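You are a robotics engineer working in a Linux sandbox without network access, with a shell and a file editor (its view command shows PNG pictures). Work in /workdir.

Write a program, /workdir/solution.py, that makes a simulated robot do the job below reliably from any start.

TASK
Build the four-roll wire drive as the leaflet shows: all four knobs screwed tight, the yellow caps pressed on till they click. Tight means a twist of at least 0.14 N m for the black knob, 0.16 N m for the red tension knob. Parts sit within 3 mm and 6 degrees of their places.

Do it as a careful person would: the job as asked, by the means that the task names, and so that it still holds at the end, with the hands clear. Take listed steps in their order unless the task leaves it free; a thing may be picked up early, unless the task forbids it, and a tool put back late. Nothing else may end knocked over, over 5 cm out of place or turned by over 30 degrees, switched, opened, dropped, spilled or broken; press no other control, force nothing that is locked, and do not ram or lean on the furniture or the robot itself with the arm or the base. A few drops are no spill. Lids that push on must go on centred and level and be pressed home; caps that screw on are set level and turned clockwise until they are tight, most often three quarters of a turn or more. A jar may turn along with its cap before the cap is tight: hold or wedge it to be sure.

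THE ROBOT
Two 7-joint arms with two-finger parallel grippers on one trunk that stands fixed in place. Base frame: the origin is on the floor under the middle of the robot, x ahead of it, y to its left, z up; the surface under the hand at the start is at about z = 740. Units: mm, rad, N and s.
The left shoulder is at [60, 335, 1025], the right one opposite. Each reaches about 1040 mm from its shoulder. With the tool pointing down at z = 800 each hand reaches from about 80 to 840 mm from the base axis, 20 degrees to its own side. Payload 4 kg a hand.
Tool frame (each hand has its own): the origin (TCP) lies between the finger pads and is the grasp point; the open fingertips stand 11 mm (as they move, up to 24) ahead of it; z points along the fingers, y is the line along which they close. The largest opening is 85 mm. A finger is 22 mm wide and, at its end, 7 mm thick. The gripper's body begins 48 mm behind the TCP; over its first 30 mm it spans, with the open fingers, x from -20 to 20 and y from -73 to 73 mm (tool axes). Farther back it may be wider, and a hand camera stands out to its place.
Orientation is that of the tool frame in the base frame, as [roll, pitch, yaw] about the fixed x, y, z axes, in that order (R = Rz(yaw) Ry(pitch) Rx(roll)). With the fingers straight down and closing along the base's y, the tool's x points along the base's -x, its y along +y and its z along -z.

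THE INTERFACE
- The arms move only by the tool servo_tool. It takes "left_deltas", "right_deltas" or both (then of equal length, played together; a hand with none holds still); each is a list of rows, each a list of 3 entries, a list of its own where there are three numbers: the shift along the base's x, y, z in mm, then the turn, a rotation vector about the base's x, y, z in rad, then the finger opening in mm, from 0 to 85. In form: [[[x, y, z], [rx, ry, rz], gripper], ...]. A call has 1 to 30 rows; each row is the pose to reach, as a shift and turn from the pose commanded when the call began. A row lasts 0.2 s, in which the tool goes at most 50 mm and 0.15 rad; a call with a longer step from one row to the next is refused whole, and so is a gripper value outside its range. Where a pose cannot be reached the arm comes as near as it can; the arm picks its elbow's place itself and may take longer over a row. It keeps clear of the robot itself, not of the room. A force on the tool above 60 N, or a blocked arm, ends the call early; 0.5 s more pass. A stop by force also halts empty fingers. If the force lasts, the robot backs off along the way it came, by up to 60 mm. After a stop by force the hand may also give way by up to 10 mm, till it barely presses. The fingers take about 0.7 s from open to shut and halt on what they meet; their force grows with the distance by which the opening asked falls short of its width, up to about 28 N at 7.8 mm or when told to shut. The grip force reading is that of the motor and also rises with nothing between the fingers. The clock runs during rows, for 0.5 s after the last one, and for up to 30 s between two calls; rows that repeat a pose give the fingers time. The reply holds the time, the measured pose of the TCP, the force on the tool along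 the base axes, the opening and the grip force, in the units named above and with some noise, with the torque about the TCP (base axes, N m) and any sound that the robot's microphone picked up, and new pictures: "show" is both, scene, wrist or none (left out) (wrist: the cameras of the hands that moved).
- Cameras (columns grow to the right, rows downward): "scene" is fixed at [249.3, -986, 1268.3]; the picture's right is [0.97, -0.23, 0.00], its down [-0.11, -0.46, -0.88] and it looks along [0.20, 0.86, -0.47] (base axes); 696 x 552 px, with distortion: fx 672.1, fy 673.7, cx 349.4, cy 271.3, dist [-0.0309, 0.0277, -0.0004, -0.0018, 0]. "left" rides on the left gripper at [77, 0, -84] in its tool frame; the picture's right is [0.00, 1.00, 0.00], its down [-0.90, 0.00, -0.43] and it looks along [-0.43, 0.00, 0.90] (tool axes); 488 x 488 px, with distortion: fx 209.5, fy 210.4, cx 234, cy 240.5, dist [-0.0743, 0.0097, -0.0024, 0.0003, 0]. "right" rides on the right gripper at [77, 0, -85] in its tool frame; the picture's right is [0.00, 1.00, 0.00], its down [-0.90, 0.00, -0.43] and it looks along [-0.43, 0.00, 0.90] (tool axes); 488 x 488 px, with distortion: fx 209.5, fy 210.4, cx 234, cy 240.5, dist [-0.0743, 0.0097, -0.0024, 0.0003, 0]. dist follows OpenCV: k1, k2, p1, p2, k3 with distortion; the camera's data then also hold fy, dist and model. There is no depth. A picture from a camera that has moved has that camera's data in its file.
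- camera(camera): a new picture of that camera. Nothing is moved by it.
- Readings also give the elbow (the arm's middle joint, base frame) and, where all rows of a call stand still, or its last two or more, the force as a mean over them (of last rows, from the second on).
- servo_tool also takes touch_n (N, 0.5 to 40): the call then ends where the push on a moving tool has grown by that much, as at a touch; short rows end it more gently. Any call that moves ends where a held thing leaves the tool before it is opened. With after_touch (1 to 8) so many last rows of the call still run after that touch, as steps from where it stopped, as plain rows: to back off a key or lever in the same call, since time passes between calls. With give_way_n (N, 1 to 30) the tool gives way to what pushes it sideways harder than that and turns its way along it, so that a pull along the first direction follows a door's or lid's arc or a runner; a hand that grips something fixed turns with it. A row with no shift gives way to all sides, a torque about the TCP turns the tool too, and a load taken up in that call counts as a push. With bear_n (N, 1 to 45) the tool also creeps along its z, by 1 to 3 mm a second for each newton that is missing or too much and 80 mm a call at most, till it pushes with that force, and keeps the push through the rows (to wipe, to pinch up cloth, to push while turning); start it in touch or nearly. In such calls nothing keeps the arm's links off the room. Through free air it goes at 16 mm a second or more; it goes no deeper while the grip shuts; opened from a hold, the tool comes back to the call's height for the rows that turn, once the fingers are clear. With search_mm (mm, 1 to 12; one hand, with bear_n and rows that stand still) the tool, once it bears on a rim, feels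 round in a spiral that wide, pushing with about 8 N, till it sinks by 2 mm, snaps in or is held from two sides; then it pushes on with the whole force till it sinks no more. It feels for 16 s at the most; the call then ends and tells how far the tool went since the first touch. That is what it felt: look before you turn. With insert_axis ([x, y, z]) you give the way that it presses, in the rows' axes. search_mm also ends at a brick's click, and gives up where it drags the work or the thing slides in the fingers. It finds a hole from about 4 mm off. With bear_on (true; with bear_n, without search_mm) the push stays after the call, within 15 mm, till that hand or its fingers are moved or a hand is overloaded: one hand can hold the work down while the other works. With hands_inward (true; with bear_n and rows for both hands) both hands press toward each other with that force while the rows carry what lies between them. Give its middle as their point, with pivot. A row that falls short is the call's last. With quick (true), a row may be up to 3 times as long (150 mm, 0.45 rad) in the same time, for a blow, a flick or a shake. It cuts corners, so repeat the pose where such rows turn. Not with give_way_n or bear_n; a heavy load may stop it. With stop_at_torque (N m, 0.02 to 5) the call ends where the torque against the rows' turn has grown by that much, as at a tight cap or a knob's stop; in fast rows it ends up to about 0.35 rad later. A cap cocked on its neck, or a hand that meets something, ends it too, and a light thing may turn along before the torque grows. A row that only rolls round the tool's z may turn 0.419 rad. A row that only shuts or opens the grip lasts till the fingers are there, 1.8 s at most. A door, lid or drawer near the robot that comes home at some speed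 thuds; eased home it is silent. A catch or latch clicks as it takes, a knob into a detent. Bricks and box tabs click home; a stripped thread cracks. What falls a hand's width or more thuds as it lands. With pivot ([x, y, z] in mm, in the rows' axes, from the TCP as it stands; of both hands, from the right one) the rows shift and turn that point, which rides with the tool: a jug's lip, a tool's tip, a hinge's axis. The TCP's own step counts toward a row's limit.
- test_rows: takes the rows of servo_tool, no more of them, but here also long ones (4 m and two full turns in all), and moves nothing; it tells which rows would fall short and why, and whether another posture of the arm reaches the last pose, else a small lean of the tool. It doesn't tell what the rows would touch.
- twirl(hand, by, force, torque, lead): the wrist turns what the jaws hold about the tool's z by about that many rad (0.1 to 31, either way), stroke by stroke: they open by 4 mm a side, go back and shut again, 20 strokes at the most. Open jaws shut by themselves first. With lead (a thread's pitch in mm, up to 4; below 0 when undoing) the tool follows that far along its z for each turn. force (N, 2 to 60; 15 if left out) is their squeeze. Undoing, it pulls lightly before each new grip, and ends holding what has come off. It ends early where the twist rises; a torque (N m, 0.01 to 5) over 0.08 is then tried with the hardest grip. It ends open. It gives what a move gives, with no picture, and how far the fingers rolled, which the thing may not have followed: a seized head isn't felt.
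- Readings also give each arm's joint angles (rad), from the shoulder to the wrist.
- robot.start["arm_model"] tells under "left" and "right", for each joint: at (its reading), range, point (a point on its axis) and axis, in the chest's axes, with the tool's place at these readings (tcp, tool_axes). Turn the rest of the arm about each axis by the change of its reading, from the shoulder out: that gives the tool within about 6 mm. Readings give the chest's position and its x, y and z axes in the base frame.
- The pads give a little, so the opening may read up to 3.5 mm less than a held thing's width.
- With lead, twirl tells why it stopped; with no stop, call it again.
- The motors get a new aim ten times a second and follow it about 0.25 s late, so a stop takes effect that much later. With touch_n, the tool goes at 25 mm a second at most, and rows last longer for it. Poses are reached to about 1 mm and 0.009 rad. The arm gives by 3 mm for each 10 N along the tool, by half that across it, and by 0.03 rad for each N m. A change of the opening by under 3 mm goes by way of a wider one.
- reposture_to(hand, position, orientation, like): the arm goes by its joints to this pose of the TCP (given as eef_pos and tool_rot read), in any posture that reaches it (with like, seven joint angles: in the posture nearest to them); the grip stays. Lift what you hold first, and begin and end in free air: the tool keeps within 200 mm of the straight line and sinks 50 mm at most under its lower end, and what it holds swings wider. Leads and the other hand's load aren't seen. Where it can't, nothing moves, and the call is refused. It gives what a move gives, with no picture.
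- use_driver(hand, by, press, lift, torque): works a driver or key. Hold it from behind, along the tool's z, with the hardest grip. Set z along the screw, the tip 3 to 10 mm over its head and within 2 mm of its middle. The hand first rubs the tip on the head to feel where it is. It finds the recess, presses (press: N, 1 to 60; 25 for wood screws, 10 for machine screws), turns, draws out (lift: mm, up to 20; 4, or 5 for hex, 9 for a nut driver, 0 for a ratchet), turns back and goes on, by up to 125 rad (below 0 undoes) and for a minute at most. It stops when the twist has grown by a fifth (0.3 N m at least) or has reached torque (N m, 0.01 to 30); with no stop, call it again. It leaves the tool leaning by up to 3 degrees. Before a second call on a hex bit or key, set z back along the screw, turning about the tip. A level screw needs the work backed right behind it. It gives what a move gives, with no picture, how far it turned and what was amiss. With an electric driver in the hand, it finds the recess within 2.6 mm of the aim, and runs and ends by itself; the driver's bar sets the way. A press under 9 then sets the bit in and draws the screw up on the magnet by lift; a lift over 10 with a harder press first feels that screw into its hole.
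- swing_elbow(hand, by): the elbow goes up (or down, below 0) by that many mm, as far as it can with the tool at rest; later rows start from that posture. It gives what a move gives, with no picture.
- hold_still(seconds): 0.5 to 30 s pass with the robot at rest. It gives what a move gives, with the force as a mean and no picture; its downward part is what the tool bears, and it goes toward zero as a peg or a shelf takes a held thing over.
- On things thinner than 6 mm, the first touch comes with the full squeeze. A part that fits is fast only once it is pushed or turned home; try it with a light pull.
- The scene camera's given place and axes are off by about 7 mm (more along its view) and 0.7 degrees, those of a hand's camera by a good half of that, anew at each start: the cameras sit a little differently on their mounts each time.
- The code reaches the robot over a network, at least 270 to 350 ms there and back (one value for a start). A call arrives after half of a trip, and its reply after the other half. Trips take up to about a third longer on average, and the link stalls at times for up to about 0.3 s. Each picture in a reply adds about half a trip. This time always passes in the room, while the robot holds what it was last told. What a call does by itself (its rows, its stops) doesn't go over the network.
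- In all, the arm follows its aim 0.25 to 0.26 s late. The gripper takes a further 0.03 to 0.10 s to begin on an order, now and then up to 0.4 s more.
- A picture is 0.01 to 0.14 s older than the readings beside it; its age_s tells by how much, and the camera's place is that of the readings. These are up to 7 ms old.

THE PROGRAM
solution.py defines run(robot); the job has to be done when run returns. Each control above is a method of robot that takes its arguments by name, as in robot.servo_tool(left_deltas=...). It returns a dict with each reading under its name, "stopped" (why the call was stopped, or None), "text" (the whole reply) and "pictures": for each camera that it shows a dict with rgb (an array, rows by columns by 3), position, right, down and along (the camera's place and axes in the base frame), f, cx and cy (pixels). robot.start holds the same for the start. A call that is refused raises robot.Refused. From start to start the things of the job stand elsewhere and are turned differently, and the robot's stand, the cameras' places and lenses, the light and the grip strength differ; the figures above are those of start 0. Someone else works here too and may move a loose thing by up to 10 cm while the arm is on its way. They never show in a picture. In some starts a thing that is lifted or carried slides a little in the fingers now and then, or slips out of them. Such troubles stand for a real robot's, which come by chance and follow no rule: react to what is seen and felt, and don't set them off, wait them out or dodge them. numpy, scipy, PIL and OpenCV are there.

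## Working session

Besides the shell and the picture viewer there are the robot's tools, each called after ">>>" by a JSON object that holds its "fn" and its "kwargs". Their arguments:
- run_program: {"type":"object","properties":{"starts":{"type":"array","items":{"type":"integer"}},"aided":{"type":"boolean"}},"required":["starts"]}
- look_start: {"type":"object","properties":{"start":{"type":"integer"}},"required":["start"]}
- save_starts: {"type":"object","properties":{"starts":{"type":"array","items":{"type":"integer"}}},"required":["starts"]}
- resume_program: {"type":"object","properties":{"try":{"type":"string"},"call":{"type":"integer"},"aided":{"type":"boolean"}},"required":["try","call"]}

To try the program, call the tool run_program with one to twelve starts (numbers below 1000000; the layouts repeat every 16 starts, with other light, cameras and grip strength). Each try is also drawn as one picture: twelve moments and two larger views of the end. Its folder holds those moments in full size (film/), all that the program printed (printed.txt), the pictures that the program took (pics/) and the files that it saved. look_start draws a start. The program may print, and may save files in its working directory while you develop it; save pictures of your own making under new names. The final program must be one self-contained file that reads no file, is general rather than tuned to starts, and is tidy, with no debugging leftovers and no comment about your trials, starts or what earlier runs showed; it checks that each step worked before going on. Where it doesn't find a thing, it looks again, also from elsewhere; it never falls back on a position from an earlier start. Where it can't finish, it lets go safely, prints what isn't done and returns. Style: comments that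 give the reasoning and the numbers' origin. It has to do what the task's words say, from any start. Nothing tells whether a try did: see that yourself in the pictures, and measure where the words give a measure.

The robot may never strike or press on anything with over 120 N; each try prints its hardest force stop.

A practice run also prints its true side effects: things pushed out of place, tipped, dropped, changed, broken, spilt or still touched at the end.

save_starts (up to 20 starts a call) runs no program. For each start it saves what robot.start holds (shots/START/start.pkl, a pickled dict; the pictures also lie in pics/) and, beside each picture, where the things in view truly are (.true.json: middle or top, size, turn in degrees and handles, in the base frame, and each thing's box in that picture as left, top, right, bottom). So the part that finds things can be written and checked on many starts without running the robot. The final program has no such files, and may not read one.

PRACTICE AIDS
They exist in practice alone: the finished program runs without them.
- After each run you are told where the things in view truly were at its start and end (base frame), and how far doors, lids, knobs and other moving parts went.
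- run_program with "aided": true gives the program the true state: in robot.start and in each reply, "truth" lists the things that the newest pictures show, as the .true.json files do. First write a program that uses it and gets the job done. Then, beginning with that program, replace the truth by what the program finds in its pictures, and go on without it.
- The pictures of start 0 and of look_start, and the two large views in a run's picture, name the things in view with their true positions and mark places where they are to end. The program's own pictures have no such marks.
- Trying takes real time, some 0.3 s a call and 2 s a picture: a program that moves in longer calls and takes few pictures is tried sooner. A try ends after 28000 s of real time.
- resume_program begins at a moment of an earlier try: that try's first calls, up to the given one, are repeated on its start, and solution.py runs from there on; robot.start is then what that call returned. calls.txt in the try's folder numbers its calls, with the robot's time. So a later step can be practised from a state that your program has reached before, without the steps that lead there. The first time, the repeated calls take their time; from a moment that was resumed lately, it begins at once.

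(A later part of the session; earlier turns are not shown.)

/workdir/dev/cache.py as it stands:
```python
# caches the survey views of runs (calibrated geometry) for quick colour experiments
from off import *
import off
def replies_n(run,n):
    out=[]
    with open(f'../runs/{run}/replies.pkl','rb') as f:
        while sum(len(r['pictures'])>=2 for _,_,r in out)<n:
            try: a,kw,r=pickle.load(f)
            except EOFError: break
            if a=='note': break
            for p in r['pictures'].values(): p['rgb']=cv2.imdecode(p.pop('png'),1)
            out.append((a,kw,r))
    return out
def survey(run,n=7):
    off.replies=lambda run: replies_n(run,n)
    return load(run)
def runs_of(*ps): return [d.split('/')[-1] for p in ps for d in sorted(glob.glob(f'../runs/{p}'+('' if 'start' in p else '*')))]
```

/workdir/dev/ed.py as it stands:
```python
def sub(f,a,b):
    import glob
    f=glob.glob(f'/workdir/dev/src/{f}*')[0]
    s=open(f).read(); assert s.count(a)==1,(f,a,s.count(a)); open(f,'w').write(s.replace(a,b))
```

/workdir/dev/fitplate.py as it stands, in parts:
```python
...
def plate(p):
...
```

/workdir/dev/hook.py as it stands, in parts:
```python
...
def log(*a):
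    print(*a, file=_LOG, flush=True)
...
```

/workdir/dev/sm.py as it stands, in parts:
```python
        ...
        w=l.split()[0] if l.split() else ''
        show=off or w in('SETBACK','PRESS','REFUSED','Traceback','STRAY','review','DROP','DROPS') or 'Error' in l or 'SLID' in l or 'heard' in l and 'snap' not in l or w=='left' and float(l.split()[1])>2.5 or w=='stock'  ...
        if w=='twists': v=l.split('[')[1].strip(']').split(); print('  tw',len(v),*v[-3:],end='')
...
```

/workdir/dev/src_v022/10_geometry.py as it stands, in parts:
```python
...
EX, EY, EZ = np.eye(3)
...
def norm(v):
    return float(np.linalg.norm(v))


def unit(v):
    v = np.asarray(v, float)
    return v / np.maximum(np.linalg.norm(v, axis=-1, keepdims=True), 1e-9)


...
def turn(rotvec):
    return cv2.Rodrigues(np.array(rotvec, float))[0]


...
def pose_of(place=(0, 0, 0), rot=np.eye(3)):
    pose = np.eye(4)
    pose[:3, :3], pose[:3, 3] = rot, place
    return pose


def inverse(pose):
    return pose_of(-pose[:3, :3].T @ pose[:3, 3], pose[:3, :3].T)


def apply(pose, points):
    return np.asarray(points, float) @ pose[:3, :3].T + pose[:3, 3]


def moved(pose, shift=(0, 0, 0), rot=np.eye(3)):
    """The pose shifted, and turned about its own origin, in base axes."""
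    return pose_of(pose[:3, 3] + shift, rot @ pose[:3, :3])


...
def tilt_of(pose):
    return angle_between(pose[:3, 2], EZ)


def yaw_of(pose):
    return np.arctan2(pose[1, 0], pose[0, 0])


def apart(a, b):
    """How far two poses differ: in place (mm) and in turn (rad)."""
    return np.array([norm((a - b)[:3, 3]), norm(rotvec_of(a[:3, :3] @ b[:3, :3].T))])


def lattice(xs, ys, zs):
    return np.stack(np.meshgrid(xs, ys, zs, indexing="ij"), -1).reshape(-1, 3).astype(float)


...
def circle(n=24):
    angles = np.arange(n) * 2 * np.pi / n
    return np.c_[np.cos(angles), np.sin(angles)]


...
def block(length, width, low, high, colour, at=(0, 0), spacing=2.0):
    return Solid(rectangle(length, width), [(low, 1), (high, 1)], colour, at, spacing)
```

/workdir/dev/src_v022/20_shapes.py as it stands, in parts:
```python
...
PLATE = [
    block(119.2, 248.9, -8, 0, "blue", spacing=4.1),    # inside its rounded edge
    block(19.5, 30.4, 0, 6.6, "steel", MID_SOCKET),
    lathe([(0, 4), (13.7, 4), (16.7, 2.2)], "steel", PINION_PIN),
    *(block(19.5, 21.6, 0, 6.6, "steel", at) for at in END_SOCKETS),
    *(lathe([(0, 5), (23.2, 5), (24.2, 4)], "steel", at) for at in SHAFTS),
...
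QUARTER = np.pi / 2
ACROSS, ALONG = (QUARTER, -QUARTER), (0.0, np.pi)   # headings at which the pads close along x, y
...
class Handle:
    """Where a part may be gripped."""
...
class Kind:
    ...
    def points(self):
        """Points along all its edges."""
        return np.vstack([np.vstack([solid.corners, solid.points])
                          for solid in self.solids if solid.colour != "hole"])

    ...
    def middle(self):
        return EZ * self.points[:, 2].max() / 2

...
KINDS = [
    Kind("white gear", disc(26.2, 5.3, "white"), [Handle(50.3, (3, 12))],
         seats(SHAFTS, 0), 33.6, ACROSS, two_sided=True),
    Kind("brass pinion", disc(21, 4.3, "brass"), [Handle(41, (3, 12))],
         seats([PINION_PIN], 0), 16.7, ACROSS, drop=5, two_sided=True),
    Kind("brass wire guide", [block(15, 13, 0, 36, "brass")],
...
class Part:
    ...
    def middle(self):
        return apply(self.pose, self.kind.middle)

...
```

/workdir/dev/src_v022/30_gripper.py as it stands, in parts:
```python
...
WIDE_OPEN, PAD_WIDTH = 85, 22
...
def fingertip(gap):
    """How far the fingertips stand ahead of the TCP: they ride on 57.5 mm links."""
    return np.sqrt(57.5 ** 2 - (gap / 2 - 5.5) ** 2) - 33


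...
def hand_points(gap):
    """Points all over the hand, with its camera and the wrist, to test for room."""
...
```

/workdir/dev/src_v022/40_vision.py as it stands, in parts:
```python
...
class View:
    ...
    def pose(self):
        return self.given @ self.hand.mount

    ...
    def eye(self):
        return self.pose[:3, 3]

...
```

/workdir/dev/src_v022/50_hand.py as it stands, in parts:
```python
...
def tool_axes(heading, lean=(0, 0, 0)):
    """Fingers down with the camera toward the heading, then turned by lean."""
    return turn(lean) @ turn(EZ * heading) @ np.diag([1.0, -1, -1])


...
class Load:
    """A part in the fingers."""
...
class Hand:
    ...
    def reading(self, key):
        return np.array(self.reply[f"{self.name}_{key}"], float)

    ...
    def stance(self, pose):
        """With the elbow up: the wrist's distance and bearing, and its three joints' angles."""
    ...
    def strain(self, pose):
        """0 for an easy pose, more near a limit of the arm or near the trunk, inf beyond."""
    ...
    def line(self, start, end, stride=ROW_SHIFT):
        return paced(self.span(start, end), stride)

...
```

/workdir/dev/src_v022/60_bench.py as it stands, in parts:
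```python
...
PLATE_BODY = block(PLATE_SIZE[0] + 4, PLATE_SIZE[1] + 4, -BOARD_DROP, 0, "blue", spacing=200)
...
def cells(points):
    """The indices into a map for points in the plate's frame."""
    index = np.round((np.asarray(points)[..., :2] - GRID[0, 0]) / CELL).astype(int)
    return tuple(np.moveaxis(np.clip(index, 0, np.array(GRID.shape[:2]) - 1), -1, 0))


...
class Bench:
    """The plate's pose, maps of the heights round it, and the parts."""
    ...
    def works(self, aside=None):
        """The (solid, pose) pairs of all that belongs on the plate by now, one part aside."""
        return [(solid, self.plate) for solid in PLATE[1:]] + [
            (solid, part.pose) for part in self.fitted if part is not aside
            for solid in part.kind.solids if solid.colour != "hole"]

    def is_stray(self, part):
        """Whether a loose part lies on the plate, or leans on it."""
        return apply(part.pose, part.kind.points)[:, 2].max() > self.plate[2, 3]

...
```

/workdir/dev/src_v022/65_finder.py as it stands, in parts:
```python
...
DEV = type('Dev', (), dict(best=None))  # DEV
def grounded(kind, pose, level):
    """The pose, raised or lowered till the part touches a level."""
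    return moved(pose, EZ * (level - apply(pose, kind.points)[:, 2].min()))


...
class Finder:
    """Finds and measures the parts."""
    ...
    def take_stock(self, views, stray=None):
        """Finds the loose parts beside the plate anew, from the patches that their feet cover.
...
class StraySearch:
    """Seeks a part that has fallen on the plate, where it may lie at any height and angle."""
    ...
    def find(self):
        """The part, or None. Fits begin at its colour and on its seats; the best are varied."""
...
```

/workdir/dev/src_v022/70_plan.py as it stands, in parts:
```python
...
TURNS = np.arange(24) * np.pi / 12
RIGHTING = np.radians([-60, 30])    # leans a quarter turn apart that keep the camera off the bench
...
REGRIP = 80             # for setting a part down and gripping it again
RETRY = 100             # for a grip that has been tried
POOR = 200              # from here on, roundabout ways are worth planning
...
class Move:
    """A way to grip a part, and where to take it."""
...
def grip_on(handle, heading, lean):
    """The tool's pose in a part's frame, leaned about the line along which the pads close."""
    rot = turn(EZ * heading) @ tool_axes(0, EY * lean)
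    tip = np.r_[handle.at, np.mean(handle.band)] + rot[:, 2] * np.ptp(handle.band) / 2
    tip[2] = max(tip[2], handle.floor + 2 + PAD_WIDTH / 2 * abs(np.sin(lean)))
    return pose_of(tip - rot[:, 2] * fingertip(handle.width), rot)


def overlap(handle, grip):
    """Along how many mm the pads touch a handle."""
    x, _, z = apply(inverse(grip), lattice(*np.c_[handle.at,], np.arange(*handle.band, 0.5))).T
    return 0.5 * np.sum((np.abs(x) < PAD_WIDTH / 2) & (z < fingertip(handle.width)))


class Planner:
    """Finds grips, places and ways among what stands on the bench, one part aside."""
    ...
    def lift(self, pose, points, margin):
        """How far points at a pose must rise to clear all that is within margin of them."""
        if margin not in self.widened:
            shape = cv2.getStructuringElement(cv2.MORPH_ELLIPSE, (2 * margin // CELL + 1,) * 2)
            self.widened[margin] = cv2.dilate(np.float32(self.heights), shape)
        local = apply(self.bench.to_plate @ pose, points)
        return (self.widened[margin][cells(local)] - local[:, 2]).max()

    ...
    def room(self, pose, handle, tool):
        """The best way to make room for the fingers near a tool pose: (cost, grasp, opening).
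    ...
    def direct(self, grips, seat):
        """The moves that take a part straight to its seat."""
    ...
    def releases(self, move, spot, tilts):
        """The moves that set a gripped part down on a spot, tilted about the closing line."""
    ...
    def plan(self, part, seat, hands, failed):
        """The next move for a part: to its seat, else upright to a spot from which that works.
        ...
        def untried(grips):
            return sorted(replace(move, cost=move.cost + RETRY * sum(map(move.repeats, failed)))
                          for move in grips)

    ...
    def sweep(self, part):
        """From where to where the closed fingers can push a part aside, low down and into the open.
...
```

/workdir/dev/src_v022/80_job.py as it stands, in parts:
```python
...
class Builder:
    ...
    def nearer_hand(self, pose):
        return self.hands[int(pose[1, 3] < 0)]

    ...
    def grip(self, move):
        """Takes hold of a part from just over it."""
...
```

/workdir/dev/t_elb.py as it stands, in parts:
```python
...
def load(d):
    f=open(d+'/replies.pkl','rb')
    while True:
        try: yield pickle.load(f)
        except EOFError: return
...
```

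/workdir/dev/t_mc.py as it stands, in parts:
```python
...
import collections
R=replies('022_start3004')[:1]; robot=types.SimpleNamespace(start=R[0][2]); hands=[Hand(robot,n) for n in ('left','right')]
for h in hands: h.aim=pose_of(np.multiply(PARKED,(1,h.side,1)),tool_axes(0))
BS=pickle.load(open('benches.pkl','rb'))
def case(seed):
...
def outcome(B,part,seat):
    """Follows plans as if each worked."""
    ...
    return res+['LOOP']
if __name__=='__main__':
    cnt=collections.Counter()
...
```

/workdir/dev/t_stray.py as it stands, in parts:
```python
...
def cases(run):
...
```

```bash
cd /workdir/dev; cat > t_mc2.py <<'E'
from t_mc import *
B,part,seat,ri=case(int(sys.argv[1]))
if len(sys.argv)>2:
    m=Planner(B,part).plan(part,seat,hands,[]); part.pose=grounded(part.kind,m.target,B.plate[2,3]-50)
P=Planner(B,part); pose=part.pose; print(part.middle,pose[:3,2])
handle=part.kind.handles[0]
x,y,_=pose[:3,:3].T@EZ
spots=P.spots(part.kind,(part.middle+seat[:3,3])/2)
for lean in TURNS:
  for heading in handle.headings or np.arctan2(y,x)+TURNS:
    tool=pose@grip_on(handle,heading,lean)
    if tool[2,2]>-0.45 or lean and abs(tool[2,1])>0.2: continue
    r=P.room(pose,handle,tool); load=Load(part,handle,inverse(pose)@r[1])
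    print(round(np.degrees(lean)),'z',tool[:3,2],'x',tool[:3,0],'risk',round(r[0],1),'strain',[float(round(h.strain(r[1]),2)) for h in hands],'lift',round(P.lift(tool,np.vstack([hand_points(22),hand_points(16)]),2),1),'ov',overlap(handle,load.grip),
      'rel',[sum(bool(P.releases(Move(0,h,load,r[1],r[2] or 28),s,(0,))) for s in spots[:60]) for h in hands] if load.grip[2,2]<-.35 and r[0]<1e9 else '')
E
python3 t_mc2.py 27 1; grep -h -A0 "^plan.*False" ../runs/022*/log.txt ../runs/014*/log.txt | cut -c1-170 | head -50
```

```text
[324.73 -49.98 758.02] [-0. -1.  0.]
30 z [ 0.    0.87 -0.5 ] x [0.   0.5  0.87] risk 57.5 strain [inf, inf] lift 4.1 ov 8.0 rel [48, 56]
45 z [ 0.    0.71 -0.71] x [0.   0.71 0.71] risk 62.9 strain [inf, inf] lift 3.4 ov 7.0 rel [23, 5]
60 z [ 0.    0.5  -0.87] x [0.   0.87 0.5 ] risk 55.3 strain [inf, inf] lift 1.9 ov 8.5 rel [0, 0]
75 z [ 0.    0.26 -0.97] x [0.   0.97 0.26] risk 40.0 strain [inf, 0.8] lift -0.2 ov 10.0 rel 
90 z [ 0. -0. -1.] x [0. 1. 0.] risk 30.0 strain [0.47, 0.12] lift -2.9 ov 10.0 rel 
105 z [-0.   -0.26 -0.97] x [ 0.    0.97 -0.26] risk 30.0 strain [0.59, 0.0] lift -0.2 ov 10.0 rel 
120 z [-0.   -0.5  -0.87] x [ 0.    0.87 -0.5 ] risk 35.3 strain [inf, 0.0] lift 1.9 ov 8.5 rel 
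135 z [-0.   -0.71 -0.71] x [ 0.    0.71 -0.71] risk inf strain [inf, 0.0] lift 9.5 ov 10.0 rel 
150 z [-0.   -0.87 -0.5 ] x [ 0.    0.5  -0.87] risk inf strain [inf, 0.13] lift 45.4 ov 10.0 rel 
210 z [-0.   -0.87 -0.5 ] x [-0.   -0.5   0.87] risk 40.0 strain [inf, inf] lift 4.1 ov 7.5 rel 
225 z [-0.   -0.71 -0.71] x [-0.   -0.71  0.71] risk 42.9 strain [inf, inf] lift 3.4 ov 7.0 rel 
240 z [-0.   -0.5  -0.87] x [-0.   -0.87  0.5 ] risk 35.3 strain [inf, inf] lift 1.9 ov 8.5 rel 
255 z [ 0.   -0.26 -0.97] x [-0.   -0.97  0.26] risk 30.0 strain [0.59, 0.93] lift -0.2 ov 10.0 rel 
270 z [ 0. -0. -1.] x [-0. -1.  0.] risk 30.0 strain [0.0, 0.12] lift -2.9 ov 10.0 rel 
285 z [ 0.    0.26 -0.97] x [-0.   -0.97 -0.26] risk 40.0 strain [0.0, 0.8] lift -0.2 ov 10.0 rel 
300 z [ 0.    0.5  -0.87] x [-0.   -0.87 -0.5 ] risk 55.3 strain [0.0, inf] lift 1.9 ov 8.5 rel [0, 0]
315 z [ 0.    0.71 -0.71] x [-0.   -0.71 -0.71] risk inf strain [0.2, inf] lift 9.5 ov 9.5 rel 
330 z [ 0.    0.87 -0.5 ] x [-0.   -0.5  -0.87] risk inf strain [inf, inf] lift 45.4 ov 9.5 rel 
plan right 33 False part [ 291.  -378.7  768.1] 0.0 to [ 299. -320.  792.] [325.75  -0.16  -0.05   0.6    0.07] [325.69   0.04   0.02   0.6   -0.02]
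--
plan left 88 False part [ 230.2 -244.9  753.1] 0.38 to [ 299. -102.  777.] [576.18  -1.2   -0.23   0.81   1.29] [436.7   -0.76  -1.04   0.6    0.89]
--
plan right 151 False part [305.6  18.5 757.4] 1.57 to [291.   7. 776.] [427.26   0.98  -0.     0.54  -0.98] [414.62   0.97  -0.     0.51  -2.02]
--
plan left 84 False part [294.9  -2.8 759.3] 1.68 to [ 461. -159.  785.] [617.53  -0.98   0.03   1.56  -0.04] [636.82  -1.23   0.82   1.24   2.16]
--
plan left 68 False part [286.4 193.6 755.4] 0.37 to [502. 115. 776.] [339.22  -0.71   0.24   0.57   0.47] [647.28  -0.47   0.03   1.54  -0.04]
--
plan right 150 False part [ 658.  -484.1  754.6] 1.57 to [ 559. -333.  782.] [624.41  -0.25   0.     1.01   0.23] [503.62  -0.    -0.     0.72  -0.52]
--
plan right 73 False part [ 549.5 -337.   762.7] 1.57 to [ 555. -346.  776.] [640.8   -0.14   0.19   1.49  -0.33] [577.56  -0.52   0.87   1.41   2.61]
--
plan right 30 False part [ 294.2 -289.5  773.2] 0.0 to [ 379. -302.  804.] [316.88   0.     0.23   0.6   -0.32] [395.82  -0.03   0.18   0.76  -0.35]
--
plan right 70 False part [ 383.2 -324.5  753.4] 0.43 to [ 484. -249.  777.] [357.99   0.02   0.01   0.49  -0.03] [585.27   0.14   0.07   1.36  -0.11]
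--
plan left 109 False part [600.2 378.3 747.7] 1.57 to [595. 220. 776.] [644.35  -0.28   0.62   1.47   2.43] [545.99   0.2   -0.92   1.06   0.73]
--
plan left 189 False part [600.2 379.4 747.7] 1.57 to [592. 205. 777.] [543.69   0.1   -0.     0.78   1.77] [550.33  -0.23   0.     0.82   2.33]
--
plan left 95 False part [600.  378.8 747.7] 1.57 to [595. 220. 776.] [632.56  -0.29   0.65   1.41   2.42] [545.99   0.2   -0.92   1.06   0.73]
--
plan right 161 False part [746.3  50.2 754.2] 1.57 to [653. 168. 782.] [651.48   0.63  -0.5    0.65  -0.96] [632.59   0.62   0.42   0.54   0.74]
--
plan left 71 False part [654.3 170.7 764.2] 1.57 to [655. 186. 775.] [676.67  -0.02  -0.46   1.42   0.95] [614.3    0.2   -1.07   1.31  -2.4 ]
--
plan left 167 False part [ 216.6 -149.   754.2] 1.57 to [295. -19. 781.] [526.55  -1.11  -0.34   0.84   1.02] [494.28  -1.07   0.16   0.91  -0.39]
--
plan right 65 False part [294.2 -19.8 764.5] 1.61 to [512. 207. 775.] [540.24   1.14  -0.27   1.23   0.33] [668.41   0.48   1.12   1.3    2.16]
--
plan left 42 False part [ 311.1 -254.8  747.8] 0.0 to [ 424. -210.  780.] [640.58  -1.17  -0.     1.06   1.17] [656.04  -0.98  -0.     1.12   0.98]
--
plan right 175 False part [696.   49.5 751.7] 1.57 to [604.  97. 779.] [612.43   0.65  -0.57   0.52  -1.01] [609.87   0.47   0.69   0.78   1.57]
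--
plan left 58 False part [604.5  88.7 761.5] 1.42 to [538.  79. 800.] [543.95  -0.07  -0.88   0.87   0.99] [575.76  -0.88   0.78   1.22   2.38]
--
plan right 63 False part [273.1  91.9 751.7] 0.3 to [348.  -7. 777.] [505.8    1.19  -0.16   0.8   -0.78] [513.9    0.8    0.08   0.97  -0.22]
--
plan right 165 False part [ 272.1 -198.5  752.7] 1.57 to [ 344. -159.  779.] [325.41   0.44   0.2    0.52  -0.2 ] [344.61   0.31   0.59   0.47  -0.81]
--
plan left 90 False part [ 344.1 -158.9  764.6] 1.62 to [ 555. -354.  776.] [674.02  -1.29   0.42   1.53  -0.73] [654.62  -0.7   -1.53   0.72  -2.06]
--
plan left 95 False part [553.2  38.6 759.4] 1.57 to [588. 191. 786.] [511.38  -0.24  -0.86   0.68   1.17] [673.17  -0.66   0.77   1.72   2.43]
--
plan right 160 False part [312.4 134.4 754.1] 1.57 to [425.  16. 781.] [531.94   1.08  -0.     0.76  -1.32] [508.36   0.76  -0.     0.73  -2.33]
--
plan right 70 False part [424.7   9.9 764.2] 1.6 to [435.  11. 781.] [645.75   1.21  -0.74   1.67  -2.55] [631.11   0.57   0.28   1.43  -0.47]
--
```

```bash
cd /workdir/dev; cat > e1.py <<'E'
from ed import sub
sub('20','''    headings: tuple = ()    # of the hand, in the part's frame; any will do if it is round
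    at: tuple = (0, 0)
    floor: float = 0    # what the fingers must stay above
''','''    headings: tuple = ()    # of the hand; any will do if it is round
    floor: float = 0    # what the fingers must stay above
    frame: np.ndarray = field(default_factory=pose_of)      # of these figures, in the part's frame
''')
sub('20','''Handle(8, (15, 31), at=(-13.5, 0), floor=12)],''','''Handle(8, (15, 31), floor=12, frame=pose_of(-13.5 * EX))],''')
sub('20','''    def form(self, pose):''','''    @cached_property
    def ends(self):
        """The Handle between its foot and its top, for when it lies on its side."""
        return Handle(2 * self.middle[2], (-5, 5), ALONG, -np.inf,
                      pose_of(self.middle, turn(EX * QUARTER)))

    def form(self, pose):''')
sub('70','''    tip = np.r_[handle.at, np.mean(handle.band)] + rot[:, 2] * np.ptp(handle.band) / 2''','''    tip = EZ * np.mean(handle.band) + rot[:, 2] * np.ptp(handle.band) / 2''')
sub('70','''    return pose_of(tip - rot[:, 2] * fingertip(handle.width), rot)''','''    return handle.frame @ pose_of(tip - rot[:, 2] * fingertip(handle.width), rot)''')
sub('70','''    x, _, z = apply(inverse(grip), lattice(*np.c_[handle.at,], np.arange(*handle.band, 0.5))).T''','''    x, _, z = apply(inverse(grip) @ handle.frame, np.outer(np.arange(*handle.band, 0.5), EZ)).T''')
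sub('80','''        tip = apply(part.pose, (*kind.handles[-1].at, top + fingertip(hand.opening)))''','''        tip = apply(part.pose @ kind.handles[-1].frame, EZ * (top + fingertip(hand.opening)))''')
sub('50','''            _, bearing, _, _, roll = self.stance(pose)
            lean =''','''            _, bearing, _, _, roll = self.stance(pose)
            if abs(roll) > 2.9:     # half a turn, as at the start: the joint tells which way round
                roll = np.copysign(np.pi, -self.side * self.reading("joint angles")[6])
            lean =''')
sub('50','''handle=kind.handles.index(load.handle))''','''handle=(kind.handles + [kind.ends]).index(load.handle))''')
sub('70','''        kind, poses, found = part.kind, [part.pose], []
        if kind.two_sided and tilt_of(part.pose) > 1:
            poses.append(part.pose @ pose_of(2 * kind.middle, turn(EY * np.pi)))
        for pose, (rank, handle), lean in itertools.product(poses, enumerate(kind.handles), leans):
''','''        kind, poses, found = part.kind, [part.pose], []
        if kind.two_sided and tilt_of(part.pose) > 1:
            poses.append(part.pose @ pose_of(2 * kind.middle, turn(EY * np.pi)))
        for pose, (rank, handle), lean in itertools.product(poses, enumerate(handles), leans):
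''')
sub('70','''    def grips(self, part, hands, leans):''','''    def grips(self, part, handles, hands, leans):''')
sub('70','''        x, y, _ = grip[:3, 1]
        found = []''','''        x, y, _ = grip[:3, 0 if move.load.handle is kind.ends else 1]       # it tilts about this
        found = []''')
sub('70','''        """The moves that set a gripped part down on a spot, tilted about the closing line."""''','''        """The moves that set a gripped part down on a spot, with its axis at one of the tilts."""''')
sub('70','''    def layings(self, grips, spots, hands):
        """The moves that lay a part on its side so that the next one can stand it up."""
        for spot, move in itertools.product(spots, grips):
            for found in self.releases(move, spot, (QUARTER, -QUARTER)):
                laid = Part(move.load.part.kind, found.release @ inverse(move.load.grip))
                for onward in self.grips(laid, hands, RIGHTING)[:1]:
                    yield replace(found, cost=found.cost + onward.cost + REGRIP)
''','''    def standings(self, grips, spots):
        """The moves that stand a part upright on a spot."""
        from_above = [move for move in grips if move.load.grip[2, 2] < -0.35][:8]
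        for spot, move in itertools.product(spots, from_above):
            yield from self.releases(move, spot, (0,))[:1]

    def layings(self, grips, spots, hands):
        """The moves that lay a part on its side so that the next one can stand it up."""
        for spot, move in itertools.product(spots, grips[:40]):
            kind = move.load.part.kind
            for found in self.releases(move, spot, (QUARTER, -QUARTER)):
                laid = Part(kind, grounded(kind, found.target, spot[2]))
                onward = self.standings(self.grips(laid, kind.handles, hands, RIGHTING), spots[:30])
                for standing in itertools.islice(onward, 1):
                    yield replace(found, cost=found.cost + standing.cost + REGRIP)
''')
sub('70','''        def untried(grips):
            return sorted(replace(move, cost=move.cost + RETRY * sum(map(move.repeats, failed)))
                          for move in grips)
''','''        def untried(handles, leans):
            return sorted(replace(move, cost=move.cost + RETRY * sum(map(move.repeats, failed)))
                          for move in self.grips(part, handles, hands, leans))
''')
sub('70','''        best = min(self.direct(untried(self.grips(part, hands, TURNS[:1])), seat), default=None)
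        if best and best.cost < POOR:
            return best
        grips = untried(self.grips(part, hands, TURNS))
        spots = self.spots(part.kind, (part.middle + seat[:3, 3]) / 2)
        options = [replace(best, cost=best.cost - REGRIP)] if best else []
        standing = [move for move in grips if move.load.grip[2, 2] < -0.35][:8]
        options += itertools.islice((found for spot in filter(serves, spots) for move in standing
                                     for found in self.releases(move, spot, (0,))[:1]), 16)
        if not options or min(options).cost > POOR:
            slanted = [move for move in grips if abs(move.load.grip[2, 2]) < 0.9][:40]
            options += itertools.islice(self.layings(slanted, spots, hands), 24)
        return min(options, default=None)
''','''        kind = part.kind
        best = min(self.direct(untried(kind.handles, TURNS[:1]), seat), default=None)
        if best and best.cost < POOR:
            return best
        grips = untried(kind.handles, TURNS)
        spots = self.spots(kind, (part.middle + seat[:3, 3]) / 2)
        options = [replace(best, cost=best.cost - REGRIP)] if best else []
        options += itertools.islice(self.standings(grips, filter(serves, spots)), 16)
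        if not options or min(options).cost > POOR:
            slanted = [move for move in grips if abs(move.load.grip[2, 2]) < 0.9]
            options += itertools.islice(self.layings(slanted, spots, hands), 24)
        if not options or min(options).cost > POOR + RETRY:     # it has rolled against something
            options += itertools.islice(self.layings(untried([kind.ends], TURNS), spots, hands), 24)
        return min(options, default=None)
''')
E
python3 e1.py; grep -n "\.at\b" src/*.py
(timeout 500 python3 t_mc.py 0 150 > /tmp/a.txt 2>&1 &) ; time timeout 500 python3 t_mc.py 150 300 > /tmp/b.txt 2>&1; sleep 15; cat /tmp/a.txt /tmp/b.txt
```

```text
23 yellow axle cap 2 [-72.  41. -42.] [ 362. -119.  758.] [ 0.7  0.7 -0. ] ['NONE'] 0
30 brass wire guide 3 [-71. -45. -32.] [464. -54. 768.] [ 0. -0. -1.] ['NONE'] 0
42 yellow axle cap 1 [  17. -137.  -42.] [ 552. -146.  758.] [-0.8 -0.6  0. ] ['NONE'] 0
57 yellow axle cap 1 [-30. 136. -42.] [405. -24. 758.] [ 0.9 -0.4  0. ] ['NONE'] 0
Counter({3: 54, 1: 49, 2: 43, 'NONE': 4})
155 white wire guide 2 [ 72. -76. -38.] [607. -85. 762.] [ 0.2  1.  -0. ] ['NONE'] 0
201 red tension knob 1 [ -4. 150. -38.] [481.  40. 762.] [ 0.8 -0.6  0. ] ['NONE'] 0
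256 yellow axle cap 3 [ -28. -133.  -42.] [ 557. -192.  758.] [ 0. -0. -1.] ['NONE'] 0
283 yellow axle cap 1 [-71.  39. -42.] [464.  30. 758.] [ 0.3  1.  -0. ] ['NONE'] 0
292 yellow axle cap 2 [  80. -107.  -42.] [ 615. -266.  758.] [-0.1 -1.   0. ] ['NONE'] 0
Counter({3: 55, 2: 48, 1: 42, 'NONE': 5})
real	6m8.312s
user	5m32.335s
sys	0m0.667s
```

```bash
cd /workdir/dev; cat > e2.py <<'E'
from ed import sub
sub('20','''    @cached_property
    def ends(self):
        """The Handle between its foot and its top, for when it lies on its side."""
        return Handle(2 * self.middle[2], (-5, 5), ALONG, -np.inf,
                      pose_of(self.middle, turn(EX * QUARTER)))

''','')
sub('20','''    def sits_on(self, seat):''','''    def pinches(self):
        """Makeshift Handles across its middle as it lies, from every side."""
        for yaw in np.arange(12) * np.pi / 12:
            frame = inverse(self.pose) @ pose_of(self.middle, turn(EZ * yaw))
            x, y, _ = np.abs(apply(inverse(frame), self.kind.points)).T
            width = 2 * y[x < 20].max()     # as far to the side as the pads may stand
            if width < 70:
                yield Handle(width, (-5, 5), ALONG, -np.inf, frame)

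    def sits_on(self, seat):''')
sub('50','''handle=(kind.handles + [kind.ends]).index(load.handle))''','''handle=(kind.handles + [load.handle]).index(load.handle))''')
sub('70','''        for pose, (rank, handle), lean in itertools.product(poses, enumerate(handles), leans):
''','''        for pose, handle, lean in itertools.product(poses, handles, leans):
''')
sub('70','''                for hand in hands:
                    cost = risk + 25 * rank + 20 * (hand.strain(grasp) + 1 + grasp[2, 2])''','''                risk += 25 * (handle is not kind.handles[0])
                for hand in hands:
                    cost = risk + 20 * (hand.strain(grasp) + 1 + grasp[2, 2])''')
sub('70','''        if kind.two_sided and tilt_of(part.pose) > 1:''','''        if kind.two_sided and tilt_of(part.pose) > 1 and handles is kind.handles:''')
sub('70','''    def releases(self, move, spot, tilts):
        """The moves that set a gripped part down on a spot, with its axis at one of the tilts."""
        hand, kind, grip = move.hand, move.load.part.kind, move.load.grip
        x, y, _ = grip[:3, 0 if move.load.handle is kind.ends else 1]       # it tilts about this
        found = []
        for tilt, yaw in itertools.product(tilts, TURNS[::2]):
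            rot = turn(EZ * yaw) @ turn(EY * tilt) @ turn(EZ * np.arctan2(x, y))
''','''    def releases(self, move, spot, *tilts):
        """The moves that set a gripped part down on a spot, tilted in one of these ways."""
        hand, kind, grip = move.hand, move.load.part.kind, move.load.grip
        found = []
        for tilt, yaw in itertools.product(tilts, TURNS[::2]):
            rot = turn(EZ * yaw) @ tilt
''')
sub('70','''                if fall < (6 if tilt else 2):       # what is laid down cannot topple''','''                if fall < (2 if rot[2, 2] > 0.9 else 6):    # what is laid down cannot topple''')
sub('70','''self.releases(move, spot, (0,))[:1]''','''self.releases(move, spot, np.eye(3))[:1]''')
sub('70','''        for spot, move in itertools.product(spots, grips[:40]):
            kind = move.load.part.kind
            for found in self.releases(move, spot, (QUARTER, -QUARTER)):
                laid = Part(kind, grounded(kind, found.target, spot[2]))
                onward = self.standings(self.grips(laid, kind.handles, hands, RIGHTING), spots[:30])
''','''        slanted = [move for move in grips if abs(move.load.grip[2, 2]) < 0.9][:40]
        for spot, move in itertools.product(spots, slanted):
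            kind, tilt = move.load.part.kind, turn(move.load.grip[:3, 1] * QUARTER)
            for found in self.releases(move, spot, tilt, tilt.T):
                laid = Part(kind, grounded(kind, found.target, spot[2]))
                onward = self.standings(self.grips(laid, kind.handles, hands, RIGHTING), spots[:12])
''')
sub('70','''            slanted = [move for move in grips if abs(move.load.grip[2, 2]) < 0.9]
            options += itertools.islice(self.layings(slanted, spots, hands), 24)
        if not options or min(options).cost > POOR + RETRY:     # it has rolled against something
            options += itertools.islice(self.layings(untried([kind.ends], TURNS), spots, hands), 24)
''','''            options += itertools.islice(self.layings(grips, spots, hands), 24)
        if not options:
            for spot, move in itertools.product(spots[:12], untried(part.pinches(), TURNS)[:8]):
                options += self.releases(move, spot, part.pose[:3, :3])
''')
E
python3 e2.py; python3 -c "import mujoco" ; python3 -c "import pybullet"
(timeout 560 python3 t_mc.py 0 150 > /tmp/a.txt 2>&1 &) ; time timeout 560 python3 t_mc.py 150 300 > /tmp/b.txt 2>&1; sleep 15; cat /tmp/a.txt /tmp/b.txt
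```

```text
Counter({3: 52, 1: 49, 2: 44, 4: 5})
227 grooved drive roll 1 [-38. 146. -30.] [497.  86. 770.] [ 0.9 -0.5  0. ] ['SWEEP'] 1
Counter({3: 55, 2: 48, 1: 42, 4: 4, 'SWEEP': 1})Traceback (most recent call last):
  File "<string>", line 1, in <module>
    import pybullet
ModuleNotFoundError: No module named 'pybullet'

real	5m6.508s
user	5m2.415s
sys	0m0.118s
```

```bash
cd /workdir/dev; python3 -c "import mujoco; print(mujoco.__version__)"; grep -h -B3 "held thing left" ../runs/0{10,14,16,22}*/log.txt | grep -E "held thing left the tool;|^plan" | grep -v SETBACK | cut -c1-120 | head -40
```

```text
3.10.0
  63 196.2s/459 R 20 {'show': 'wrist'} [454.5, -314.7, 836.5] F [-0.9, 1.2, -0.1] Tz 0.03 g 0.0 30.7 j [0.1, 2.0, -0.1, 
  59 194.5s/453 L 15 {'show': 'wrist'} [349.5, -139.1, 851.2] F [2.6, 0.4, 0.9] Tz -0.01 g 0.1 23.7 j [-0.8, 1.4, 0.7, 1
  40 135.4s/340 L 15 {'show': 'wrist'} [444.4, -38.7, 877.6] F [0.0, 0.3, -0.7] Tz 0.03 g 0.0 35.1 j [-0.9, 1.4, 0.7, 1.
  155 648.2s/1083 R 12 {'show': 'wrist'} [404.6, 192.5, 857.2] F [3.7, -2.0, 1.7] Tz 0.0 g 0.1 25.9 j [0.3, 1.0, -0.3, 1
  118 485.8s/832 R 16  [629.6, -268.5, 851.9] F [0.4, 1.8, 1.4] Tz 0.01 g 0.2 31.1 j [-0.5, 1.3, 0.4, 1.1, 0.7] ['stoppe
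  144 591.9s/1009 R 13 {'show': 'wrist'} [485.0, -250.5, 796.7] F [-0.2, -0.3, 0.1] Tz -0.03 g 0.0 35.8 j [-0.4, 1.3, 0.
  42 145.2s/388 R 17 {'show': 'wrist'} [380.6, -2.9, 880.4] F [1.6, -1.7, -0.6] Tz 0.01 g 0.0 24.1 j [-0.3, 1.7, 0.2, 0.
  78 236.5s/605 L 18 {'show': 'wrist'} [525.0, 14.5, 871.3] F [-1.8, -2.1, 0.3] Tz -0.03 g 0.1 26.3 j [-0.3, 1.2, 0.1, 1
  104 342.2s/968 R 9 {'show': 'wrist'} [583.5, -17.7, 874.7] F [-0.3, 0.4, 0.0] Tz 0.0 g 0.0 33.1 j [-0.0, 1.1, 0.0, 1.2
  50 198.2s/482 R 18 {'show': 'wrist'} [547.8, -306.7, 864.3] F [-0.6, 2.1, 0.5] Tz -0.03 g 0.3 36.1 j [0.3, 1.6, -0.2, 
  102 429.4s/1136 R 18 {'show': 'wrist'} [532.8, 54.0, 864.3] F [0.3, -0.5, 2.2] Tz 0.0 g 0.1 36.0 j [-0.7, 1.1, 0.6, 1.
  115 507.1s/1261 L 18 {'show': 'wrist'} [555.9, -16.8, 885.7] F [0.8, -0.3, -0.4] Tz -0.02 g 0.0 33.2 j [-0.3, 1.1, 0.3
  126 580.1s/1376 L 20 {'show': 'wrist'} [561.6, -12.3, 874.0] F [-0.2, -0.2, -0.8] Tz 0.04 g 0.3 36.1 j [-0.4, 1.1, 0.3
```

```bash
cd /workdir/dev; cat > mkdrops.py <<'E'
# resting poses of dropped parts, from my own rough model of the measured shapes
from t_mc import *
import mujoco
def mesh(name,pts): return f'<mesh name="{name}" vertex="{" ".join("%.5f"%v for v in (pts/1000).ravel())}"/>'
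def drop(seed):
    rng=np.random.default_rng(seed)
    bi=rng.integers(len(BS)); run,d,loose=BS[bi]
    B=Bench.__new__(Bench); B.__dict__.update(d)
    order=[(k,s) for k in KINDS for s in k.seats]; n=rng.integers(len(order)); kind,seat=order[n]
    stat=[s.corners for s in PLATE[1:]]+[block(120,250,-50,0,'blue',spacing=200).corners]
    lo,hi=B.corners; stat.append(lattice((lo[0],hi[0]),(lo[1],hi[1]),(-70,-50)))
    sl,x0,a,b=B.foot
    stat.append(np.array([(x0+sl*y+dx,y,z) for y in(a,b) for dx,z in((-7,-60),(160,230),(160,-60))]))
    for k,s in order[:n]: stat+=[apply(s,x.corners) for x in k.solids if x.colour!='hole']
    for k,p in loose:
        if k>KINDS.index(kind): stat+=[apply(B.to_plate@p,x.corners) for x in KINDS[k].solids if x.colour!='hole']
    own=[x.corners for x in kind.solids if x.colour!='hole']
    src=sorted([B.to_plate@p for k,p in loose if KINDS[k] is kind],key=lambda p:-p[1,3])[[s is seat for s in kind.seats].index(True)]
    f=rng.uniform(0.2,1); at=src[:3,3]*(1-f)+seat[:3,3]*f; at[2]=max(seat[2,3]+kind.entry+10,46) if f>.5 else 10+70*f
    vel=unit((seat-src)[:3,3]*(1,1,0))*rng.uniform(0.03,0.225)
    xml='<mujoco><option timestep="0.001" cone="elliptic"><flag multiccd="enable"/></option><default><geom friction="0.5 0.003 0.00015" condim="6" solref="0.004 0.6"/></default><asset>'+''.join(mesh(f's{i}',p) for i,p in enumerate(stat))+''.join(mesh(f'o{i}',p) for i,p in enumerate(own))+'</asset><worldbody><geom type="plane" size="2 2 .1" pos="0 0 -0.06"/>'+''.join(f'<geom type="mesh" mesh="s{i}"/>' for i in range(len(stat)))+'<body><freejoint/>'+''.join(f'<geom type="mesh" mesh="o{i}" density="3000"/>' for i in range(len(own)))+'</body></worldbody></mujoco>'
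    m=mujoco.MjModel.from_xml_string(xml); D=mujoco.MjData(m)
    yaw=rng.uniform(0,6.28) if kind.period<4 or f<.6 else yaw_of(seat)+rng.normal(0,.4)
    D.qpos[:3]=at/1000; D.qpos[3:]=np.cos(yaw/2),0,0,np.sin(yaw/2); D.qvel[:3]=vel; D.qvel[3:]=rng.normal(0,.5,3)
    mujoco.mj_step(m,D,4000)
    return seed,bi,n,pose_of(D.qpos[:3]*1000,D.xmat[1].reshape(3,3)),norm(D.qvel[:3])
if __name__=='__main__':
    out=[drop(s) for s in range(600)]
    pickle.dump(out,open('drops.pkl','wb'))
E
time python3 mkdrops.py
cat > t_drop.py <<'E'
from t_mc import *
DR=pickle.load(open('drops.pkl','rb'))
def dcase(seed):
    seed,bi,n,pose,v=DR[seed]; run,d,loose=BS[bi]
    B=Bench.__new__(Bench); B.__dict__.update(d); B.screens=[(PLATE_BODY,B.plate)]
    order=[(k,s) for k in KINDS for s in k.seats]; kind,seat=order[n]
    B.fitted=[Part(k,B.plate@s) for k,s in order[:n]]
    B.loose=[Part(KINDS[k],p) for k,p in loose if k>KINDS.index(kind)]
    part=Part(kind,B.plate@pose); B.loose.append(part)
    return B,part,B.plate@seat
def where(B,part):
    loc=apply(B.to_plate,part.middle); t=np.degrees(tilt_of(part.pose)); off=min(t%90,90-t%90)
    w='plate' if B.is_stray(part) else 'floor' if not B.open[cells(loc)] and B.fixed[cells(loc)]==-60 else 'board' if B.ground[cells(loc)]==-50 else 'bench'
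    return w,'level' if off<8 else 'tilted'
if __name__=='__main__':
  cnt=collections.Counter()
  if len(sys.argv)==1:
    for s in range(len(DR)):
        B,p,seat=dcase(s); w=where(B,p); cnt[w]+=1
        if w[1]=='tilted' and w[0]!='plate' and not p.kind.twist: print(s,p.kind.name,apply(B.to_plate,p.middle).round(),round(np.degrees(tilt_of(p.pose))))
  else:
    seeds=range(int(sys.argv[1]),int(sys.argv[2])) if len(sys.argv)==3 else map(int,sys.argv[1].split(','))
    for seed in seeds:
        B,part,seat=dcase(seed); w=where(B,part); loc=apply(B.to_plate,part.middle).round(); ax=part.pose[:3,2].round(1); mid=part.middle.round()
        if w[0]=='floor': continue
        t0=time.time(); o=outcome(B,part,seat); tag=o[-1] if isinstance(o[-1],str) else len(o); cnt[w[0],tag]+=1
        if isinstance(tag,str): print(seed,part.kind.name,w,loc,mid,ax,o,round(time.time()-t0),flush=True)
  print(cnt)
E
python3 t_drop.py
```

```text
19 pressure arm [ 139. -106.  -47.] 134
53 white gear [ 21. 168. -33.] 154
140 yellow axle cap [172.  38. -51.] 171
145 black pressure roll [105. 107. -36.] 155
160 grooved drive roll [-107.  -55.  -34.] 148
186 grooved drive roll [-89. -51. -36.] 154
230 white gear [-26. 177. -29.] 143
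244 white gear [ 80. -15. -25.] 55
267 black pressure roll [141. 108. -46.] 152
272 pressure arm [ -26. -193.  -25.] 9
406 white gear [ 138. -134.  -45.] 158
413 white gear [-89. 149. -37.] 15
451 pressure arm [  71. -257.  -22.] 12
478 pressure arm [ -77. -135.  -31.] 41
539 white gear [-81. 143. -36.] 17
575 white gear [ 80. -19. -25.] 55
Counter({('board', 'level'): 340, ('plate', 'level'): 117, ('plate', 'tilted'): 96, ('board', 'tilted'): 25, ('bench', 'level'): 13, ('bench', 'tilted'): 8, ('floor', 'level'): 1})
real	0m38.201s
user	0m37.494s
sys	0m0.652s
```

```bash
cd /workdir/dev; sed -i "s/if w\[0\]=='floor': continue/if w[0]=='floor' or os.environ.get('W','') not in w[0]: continue/" t_drop.py; (W=plate timeout 560 python3 t_drop.py 0 300 > /tmp/a.txt 2>&1 &) ; time W=plate timeout 560 python3 t_drop.py 300 600 > /tmp/b.txt 2>&1; sleep 15; cat /tmp/a.txt /tmp/b.txt
```

```text
166 yellow axle cap ('plate', 'level') [-40.  28.   8.] [ 495. -131.  807.] [-0.5  0.9 -0. ] ['NONE'] 1
Counter({('plate', 1): 53, ('plate', 2): 28, ('plate', 3): 16, ('plate', 4): 2, ('plate', 'NONE'): 1})
514 yellow axle cap ('plate', 'level') [28. 83. 20.] [613. 124. 820.] [ 0. -0.  1.] ['NONE'] 1
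599 yellow axle cap ('plate', 'level') [26. 81. 20.] [611. 122. 820.] [-0.1 -1.  -0. ] ['NONE'] 1
Counter({('plate', 1): 58, ('plate', 2): 36, ('plate', 3): 15, ('plate', 4): 2, ('plate', 'NONE'): 2})
real	1m20.768s
user	1m17.372s
sys	0m0.405s
```

```bash
cd /workdir/dev; cat > t_real.py <<'E'
from t_stray import *
def show(run,B,kind,vs,p):
    seat=B.plate@[s for k in KINDS for s in k.seats][len(B.fitted)]
    P=Planner(B,p); t0=time.time(); m=P.plan(p,seat,B.hands,[])
    print(run,vs[-1].call,kind.name,apply(B.to_plate,p.middle).round(),p.pose[:3,2],m and (m.hand.name,round(m.cost),m.direct,'PINCH' if m.load.handle not in kind.handles else '',round(m.load.handle.width),m.opening,m.grasp[:3,1],m.grasp[:3,2]),round(time.time()-t0))
for run,name,lim in (('016_start2021','white wire',2),('016_start2020','grooved',2),('022_start3009','arm',4),('022_start3004','cap',1)):
    n=0
    for B,kind,vs,t in cases(run):
        if name not in kind.name: continue
        n+=1
        if n>lim: break
        Finder(B).take_stock(vs,StraySearch(B,kind,vs).find())
        p=max([p for p in B.loose if p.kind is kind],key=lambda p:(B.is_stray(p),p.middle[1]))
        show(run,B,kind,vs,p)
E
time python3 t_real.py
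```

```text
016_start2021 83 white wire guide [18. -3. 17.] [0.9  0.02 0.44] ('left', 88, False, 'PINCH', 40, 50, array([-1.,  0., -0.]), array([-0.,  0., -1.])) 1
016_start2021 89 white wire guide [18. -3. 17.] [0.89 0.02 0.45] ('left', 88, False, 'PINCH', 40, 50, array([-1.,  0., -0.]), array([-0.,  0., -1.])) 1
016_start2020 129 grooved drive roll [ 8. 44. 26.] [-0.7  -0.   -0.71] ('left', 132, False, 'PINCH', 41, 51, array([ 0.71, -0.71,  0.  ]), array([ 0.5 ,  0.5 , -0.71])) 1
016_start2020 135 grooved drive roll [-139.  -74.  -44.] [-0.  0.  1.] ('left', 44, True, '', 40, 52, array([1., 0., 0.]), array([ 0., -0., -1.])) 0
022_start3009 110 pressure arm [-16. 186. -33.] [-0.  0.  1.] ('right', 64, True, '', 19, 29, array([ 0.12,  0.99, -0.  ]), array([ 0., -0., -1.])) 0
022_start3009 122 pressure arm [ 21. 180. -33.] [-0.  0.  1.] ('right', 67, True, '', 19, 31, array([ 0.17, -0.99,  0.  ]), array([ 0., -0., -1.])) 0
022_start3009 133 pressure arm [ 61. 142. -40.] [ 0.2  -0.98 -0.01] ('left', 61, False, 'PINCH', 67, 79, array([-0.71,  0.71, -0.  ]), array([-0., -0., -1.])) 1
022_start3009 144 pressure arm [ 18. 148. -40.] [-0.06  1.   -0.  ] ('left', 111, False, '', 8, 18, array([-1.  , -0.06,  0.  ]), array([ 0.04, -0.71, -0.71])) 0
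022_start3004 111 yellow axle cap [158. 134. -52.] [-0.38 -0.92  0.  ] ('left', 76, False, 'PINCH', 20, 32, array([ 0., -1., -0.]), array([ 0.26, -0.  , -0.97])) 1
real	5m5.467s
user	5m19.035s
sys	0m4.149s
```

```bash
cd /workdir/dev; cat > e3.py <<'E'
from ed import sub
sub('20','''            x, y, _ = np.abs(apply(inverse(frame), self.kind.points)).T
            width = 2 * y[x < 20].max()     # as far to the side as the pads may stand
            if width < 70:
                yield Handle(width, (-5, 5), ALONG, -np.inf, frame)
''','''            points = np.abs(apply(inverse(frame), self.kind.points))
            _, half, top = points[points[:, 0] < 20].max(0)     # of what the pads may meet
            if half < 28:
                yield Handle(2 * half, (-5, top), ALONG, -np.inf, frame)
''')
sub('70','''                risk += 25 * (handle is not kind.handles[0])
''','''                # A part turns in a pinch till it lies flat, the more so the wider that is.
                risk += 25 * kind.handles.index(handle) if handle in kind.handles else handle.width
''')
sub('70','''        if not options:
            for spot, move in itertools.product(spots[:12], untried(part.pinches(), TURNS)[:8]):
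                options += self.releases(move, spot, part.pose[:3, :3])
''','''        if not options or min(options).cost > POOR + RETRY:
            options += itertools.islice(self.fetchings(untried(part.pinches(), TURNS), spots), 48)
''')
sub('70','''    def plan(self, part, seat, hands, failed):
        """The next move for a part: to its seat, else upright to a spot from which that works.

        A part that stands on its head is laid on its side first, since the hand cannot
        lean by much more than 60 degrees over the bench. None if it cannot be gripped.
        """''','''    def fetchings(self, grips, spots):
        """The moves that only take a part into the open, tilted as it is."""
        for spot, move in itertools.product(spots, grips[:8]):
            for found in self.releases(move, spot, move.load.part.pose[:3, :3])[:1]:
                yield replace(found, cost=found.cost + POOR)

    def plan(self, part, seat, hands, failed):
        """The next move for a part: to its seat, else upright to a spot from which that works.

        A part that stands on its head is laid on its side first, since the hand cannot
        lean by much more than 60 degrees over the bench. One that has fallen into
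        a corner is fetched out with a pinch. None if it cannot be gripped at all.
        """''')
sub('70','''TURNS), spots), 48)''','''TURNS), spots), 24)''')
sub('70','''    def sweep(self, part):''','''    def sweep(self, part, hand):''')
sub('70','''        for way in np.c_[circle(12), np.zeros(12)]:
            behind = ((points - part.middle) @ way).min() - PAD_WIDTH
            poses = [pose_of(part.middle + way * (behind + step) + EZ * fingertip(0), tool_axes(0))
                     for step in np.linspace(0, 45, 10)]
            lift = 2 + max(self.lift(pose, hand_points(0), 2) for pose in poses)
            if part.middle[2] + lift < points[:, 2].max() - 3:
''','''        for way, heading in itertools.product(np.c_[circle(12), np.zeros(12)], ACROSS + ALONG):
            tool = pose_of(part.middle + EZ * fingertip(0), tool_axes(heading))
            behind = ((points - part.middle) @ way).min() - PAD_WIDTH
            poses = [moved(tool, way * (behind + step)) for step in np.linspace(0, 45, 10)]
            lift = 2 + max(self.lift(pose, hand_points(0), 2) for pose in poses)
            if part.middle[2] + lift < points[:, 2].max() - 3 and hand.strain(poses[0]) < np.inf:
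''')
sub('80','''        start, end = planner.sweep(part)
        log('SWEEP', start[:3, 3].round(), end[:3, 3].round())  # DEV
        hand = self.nearer_hand(start)
''','''        hand = self.nearer_hand(part.pose)
        start, end = planner.sweep(part, hand)
        log('SWEEP', start[:3, 3].round(), end[:3, 3].round())  # DEV
''')
sub('80','''        hand = move.hand
        hand.opening = move.opening
        if any(apart(move.hover, hand.aim) > (3, 0.05)):''','''        hand, part, handle = move.hand, move.load.part, move.load.handle
        hand.opening = move.opening
        if any(apart(move.hover, hand.aim) > (3, 0.05)):''')
sub('80','''        if abs(hand.gap - move.load.handle.width) > 3:''','''        if handle not in part.kind.handles:     # it may have turned, but no part is under 12 mm
            handle = replace(handle, width=max(hand.gap, 12))
            log('PINCH', move.load.handle.width, hand.gap)  # DEV
        if abs(hand.gap - handle.width) > 3:''')
sub('80','''        hand.load = replace(move.load, grip=move.load.grip @ pose_of((x, 0, z)))
        self.bench.loose.remove(move.load.part)''','''        hand.load = Load(part, handle, move.load.grip @ pose_of((x, 0, z)))
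        self.bench.loose.remove(part)''')
E
python3 e3.py; sed -i "s/P.sweep(part,.*else \[\])); return/P.sweep(part,hands[int(part.pose[1,3]<0)]); return/" t_mc.py; grep -n "P.sweep" t_mc.py; sed -i "s/'STRAY','review'/'STRAY','PINCH','SWEEP','review'/" sm.py
(W=plate timeout 560 python3 t_drop.py 0 600 > /tmp/a.txt 2>&1 &) ; time timeout 560 python3 t_mc.py 150 300 > /tmp/b.txt 2>&1; sleep 15; cat /tmp/a.txt /tmp/b.txt
```

```text
42:            try: P.sweep(part,hands[int(part.pose[1,3]<0)]); return res+['SWEEP']
166 yellow axle cap ('plate', 'level') [-40.  28.   8.] [ 495. -131.  807.] [-0.5  0.9 -0. ] ['NONE'] 1
514 yellow axle cap ('plate', 'level') [28. 83. 20.] [613. 124. 820.] [ 0. -0.  1.] ['NONE'] 1
599 yellow axle cap ('plate', 'level') [26. 81. 20.] [611. 122. 820.] [-0.1 -1.  -0. ] ['NONE'] 0
Counter({('plate', 1): 111, ('plate', 2): 65, ('plate', 3): 29, ('plate', 4): 5, ('plate', 'NONE'): 3})
256 yellow axle cap 3 [ -28. -133.  -42.] [ 557. -192.  758.] [ 0. -0. -1.] [306, 252, 252, 252, 252, 'LOOP'] 14
278 yellow axle cap 3 [109. 180. -42.] [544. 170. 758.] [ 0. -0. -1.] [253, 251, 251, 251, 251, 'LOOP'] 27
Counter({3: 54, 2: 48, 1: 42, 4: 4, 'LOOP': 2})
real	4m33.161s
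user	4m31.083s
sys	0m0.523s
```

```bash
cd /workdir/dev; cat > e4.py <<'E'
from ed import sub
sub('70','''    def layings(self, grips, spots, hands):
        """The moves that lay a part on its side so that the next one can stand it up."""''','''    def layings(self, grips, spots, stands, hands):
        """The moves that lay a part on a spot so that the next one can set it up on a stand."""''')
sub('70','''RIGHTING), spots[:12])''','''RIGHTING), stands)''')
sub('70','''        options = [replace(best, cost=best.cost - REGRIP)] if best else []
        options += itertools.islice(self.standings(grips, filter(serves, spots)), 16)
''','''        stands = list(filter(serves, spots))
        options = [replace(best, cost=best.cost - REGRIP)] if best else []
        options += itertools.islice(self.standings(grips, stands), 16)
''')
sub('70','''self.layings(grips, spots, hands), 24)''','''self.layings(grips, spots, stands[::8], hands), 16)''')
E
python3 e4.py; (timeout 560 python3 t_mc.py 0 150 > /tmp/a.txt 2>&1 &) ; time timeout 560 python3 t_mc.py 150 300 > /tmp/b.txt 2>&1; sleep 15; cat /tmp/a.txt /tmp/b.txt
```

```text
256 yellow axle cap 3 [ -28. -133.  -42.] [ 557. -192.  758.] [ 0. -0. -1.] [306, 252, 252, 252, 252, 'LOOP'] 14
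278 yellow axle cap 3 [109. 180. -42.] [544. 170. 758.] [ 0. -0. -1.] [253, 251, 251, 251, 251, 'LOOP'] 27
Counter({3: 54, 2: 48, 1: 42, 4: 4, 'LOOP': 2})
real	2m12.655s
user	2m8.226s
sys	0m0.090s
```

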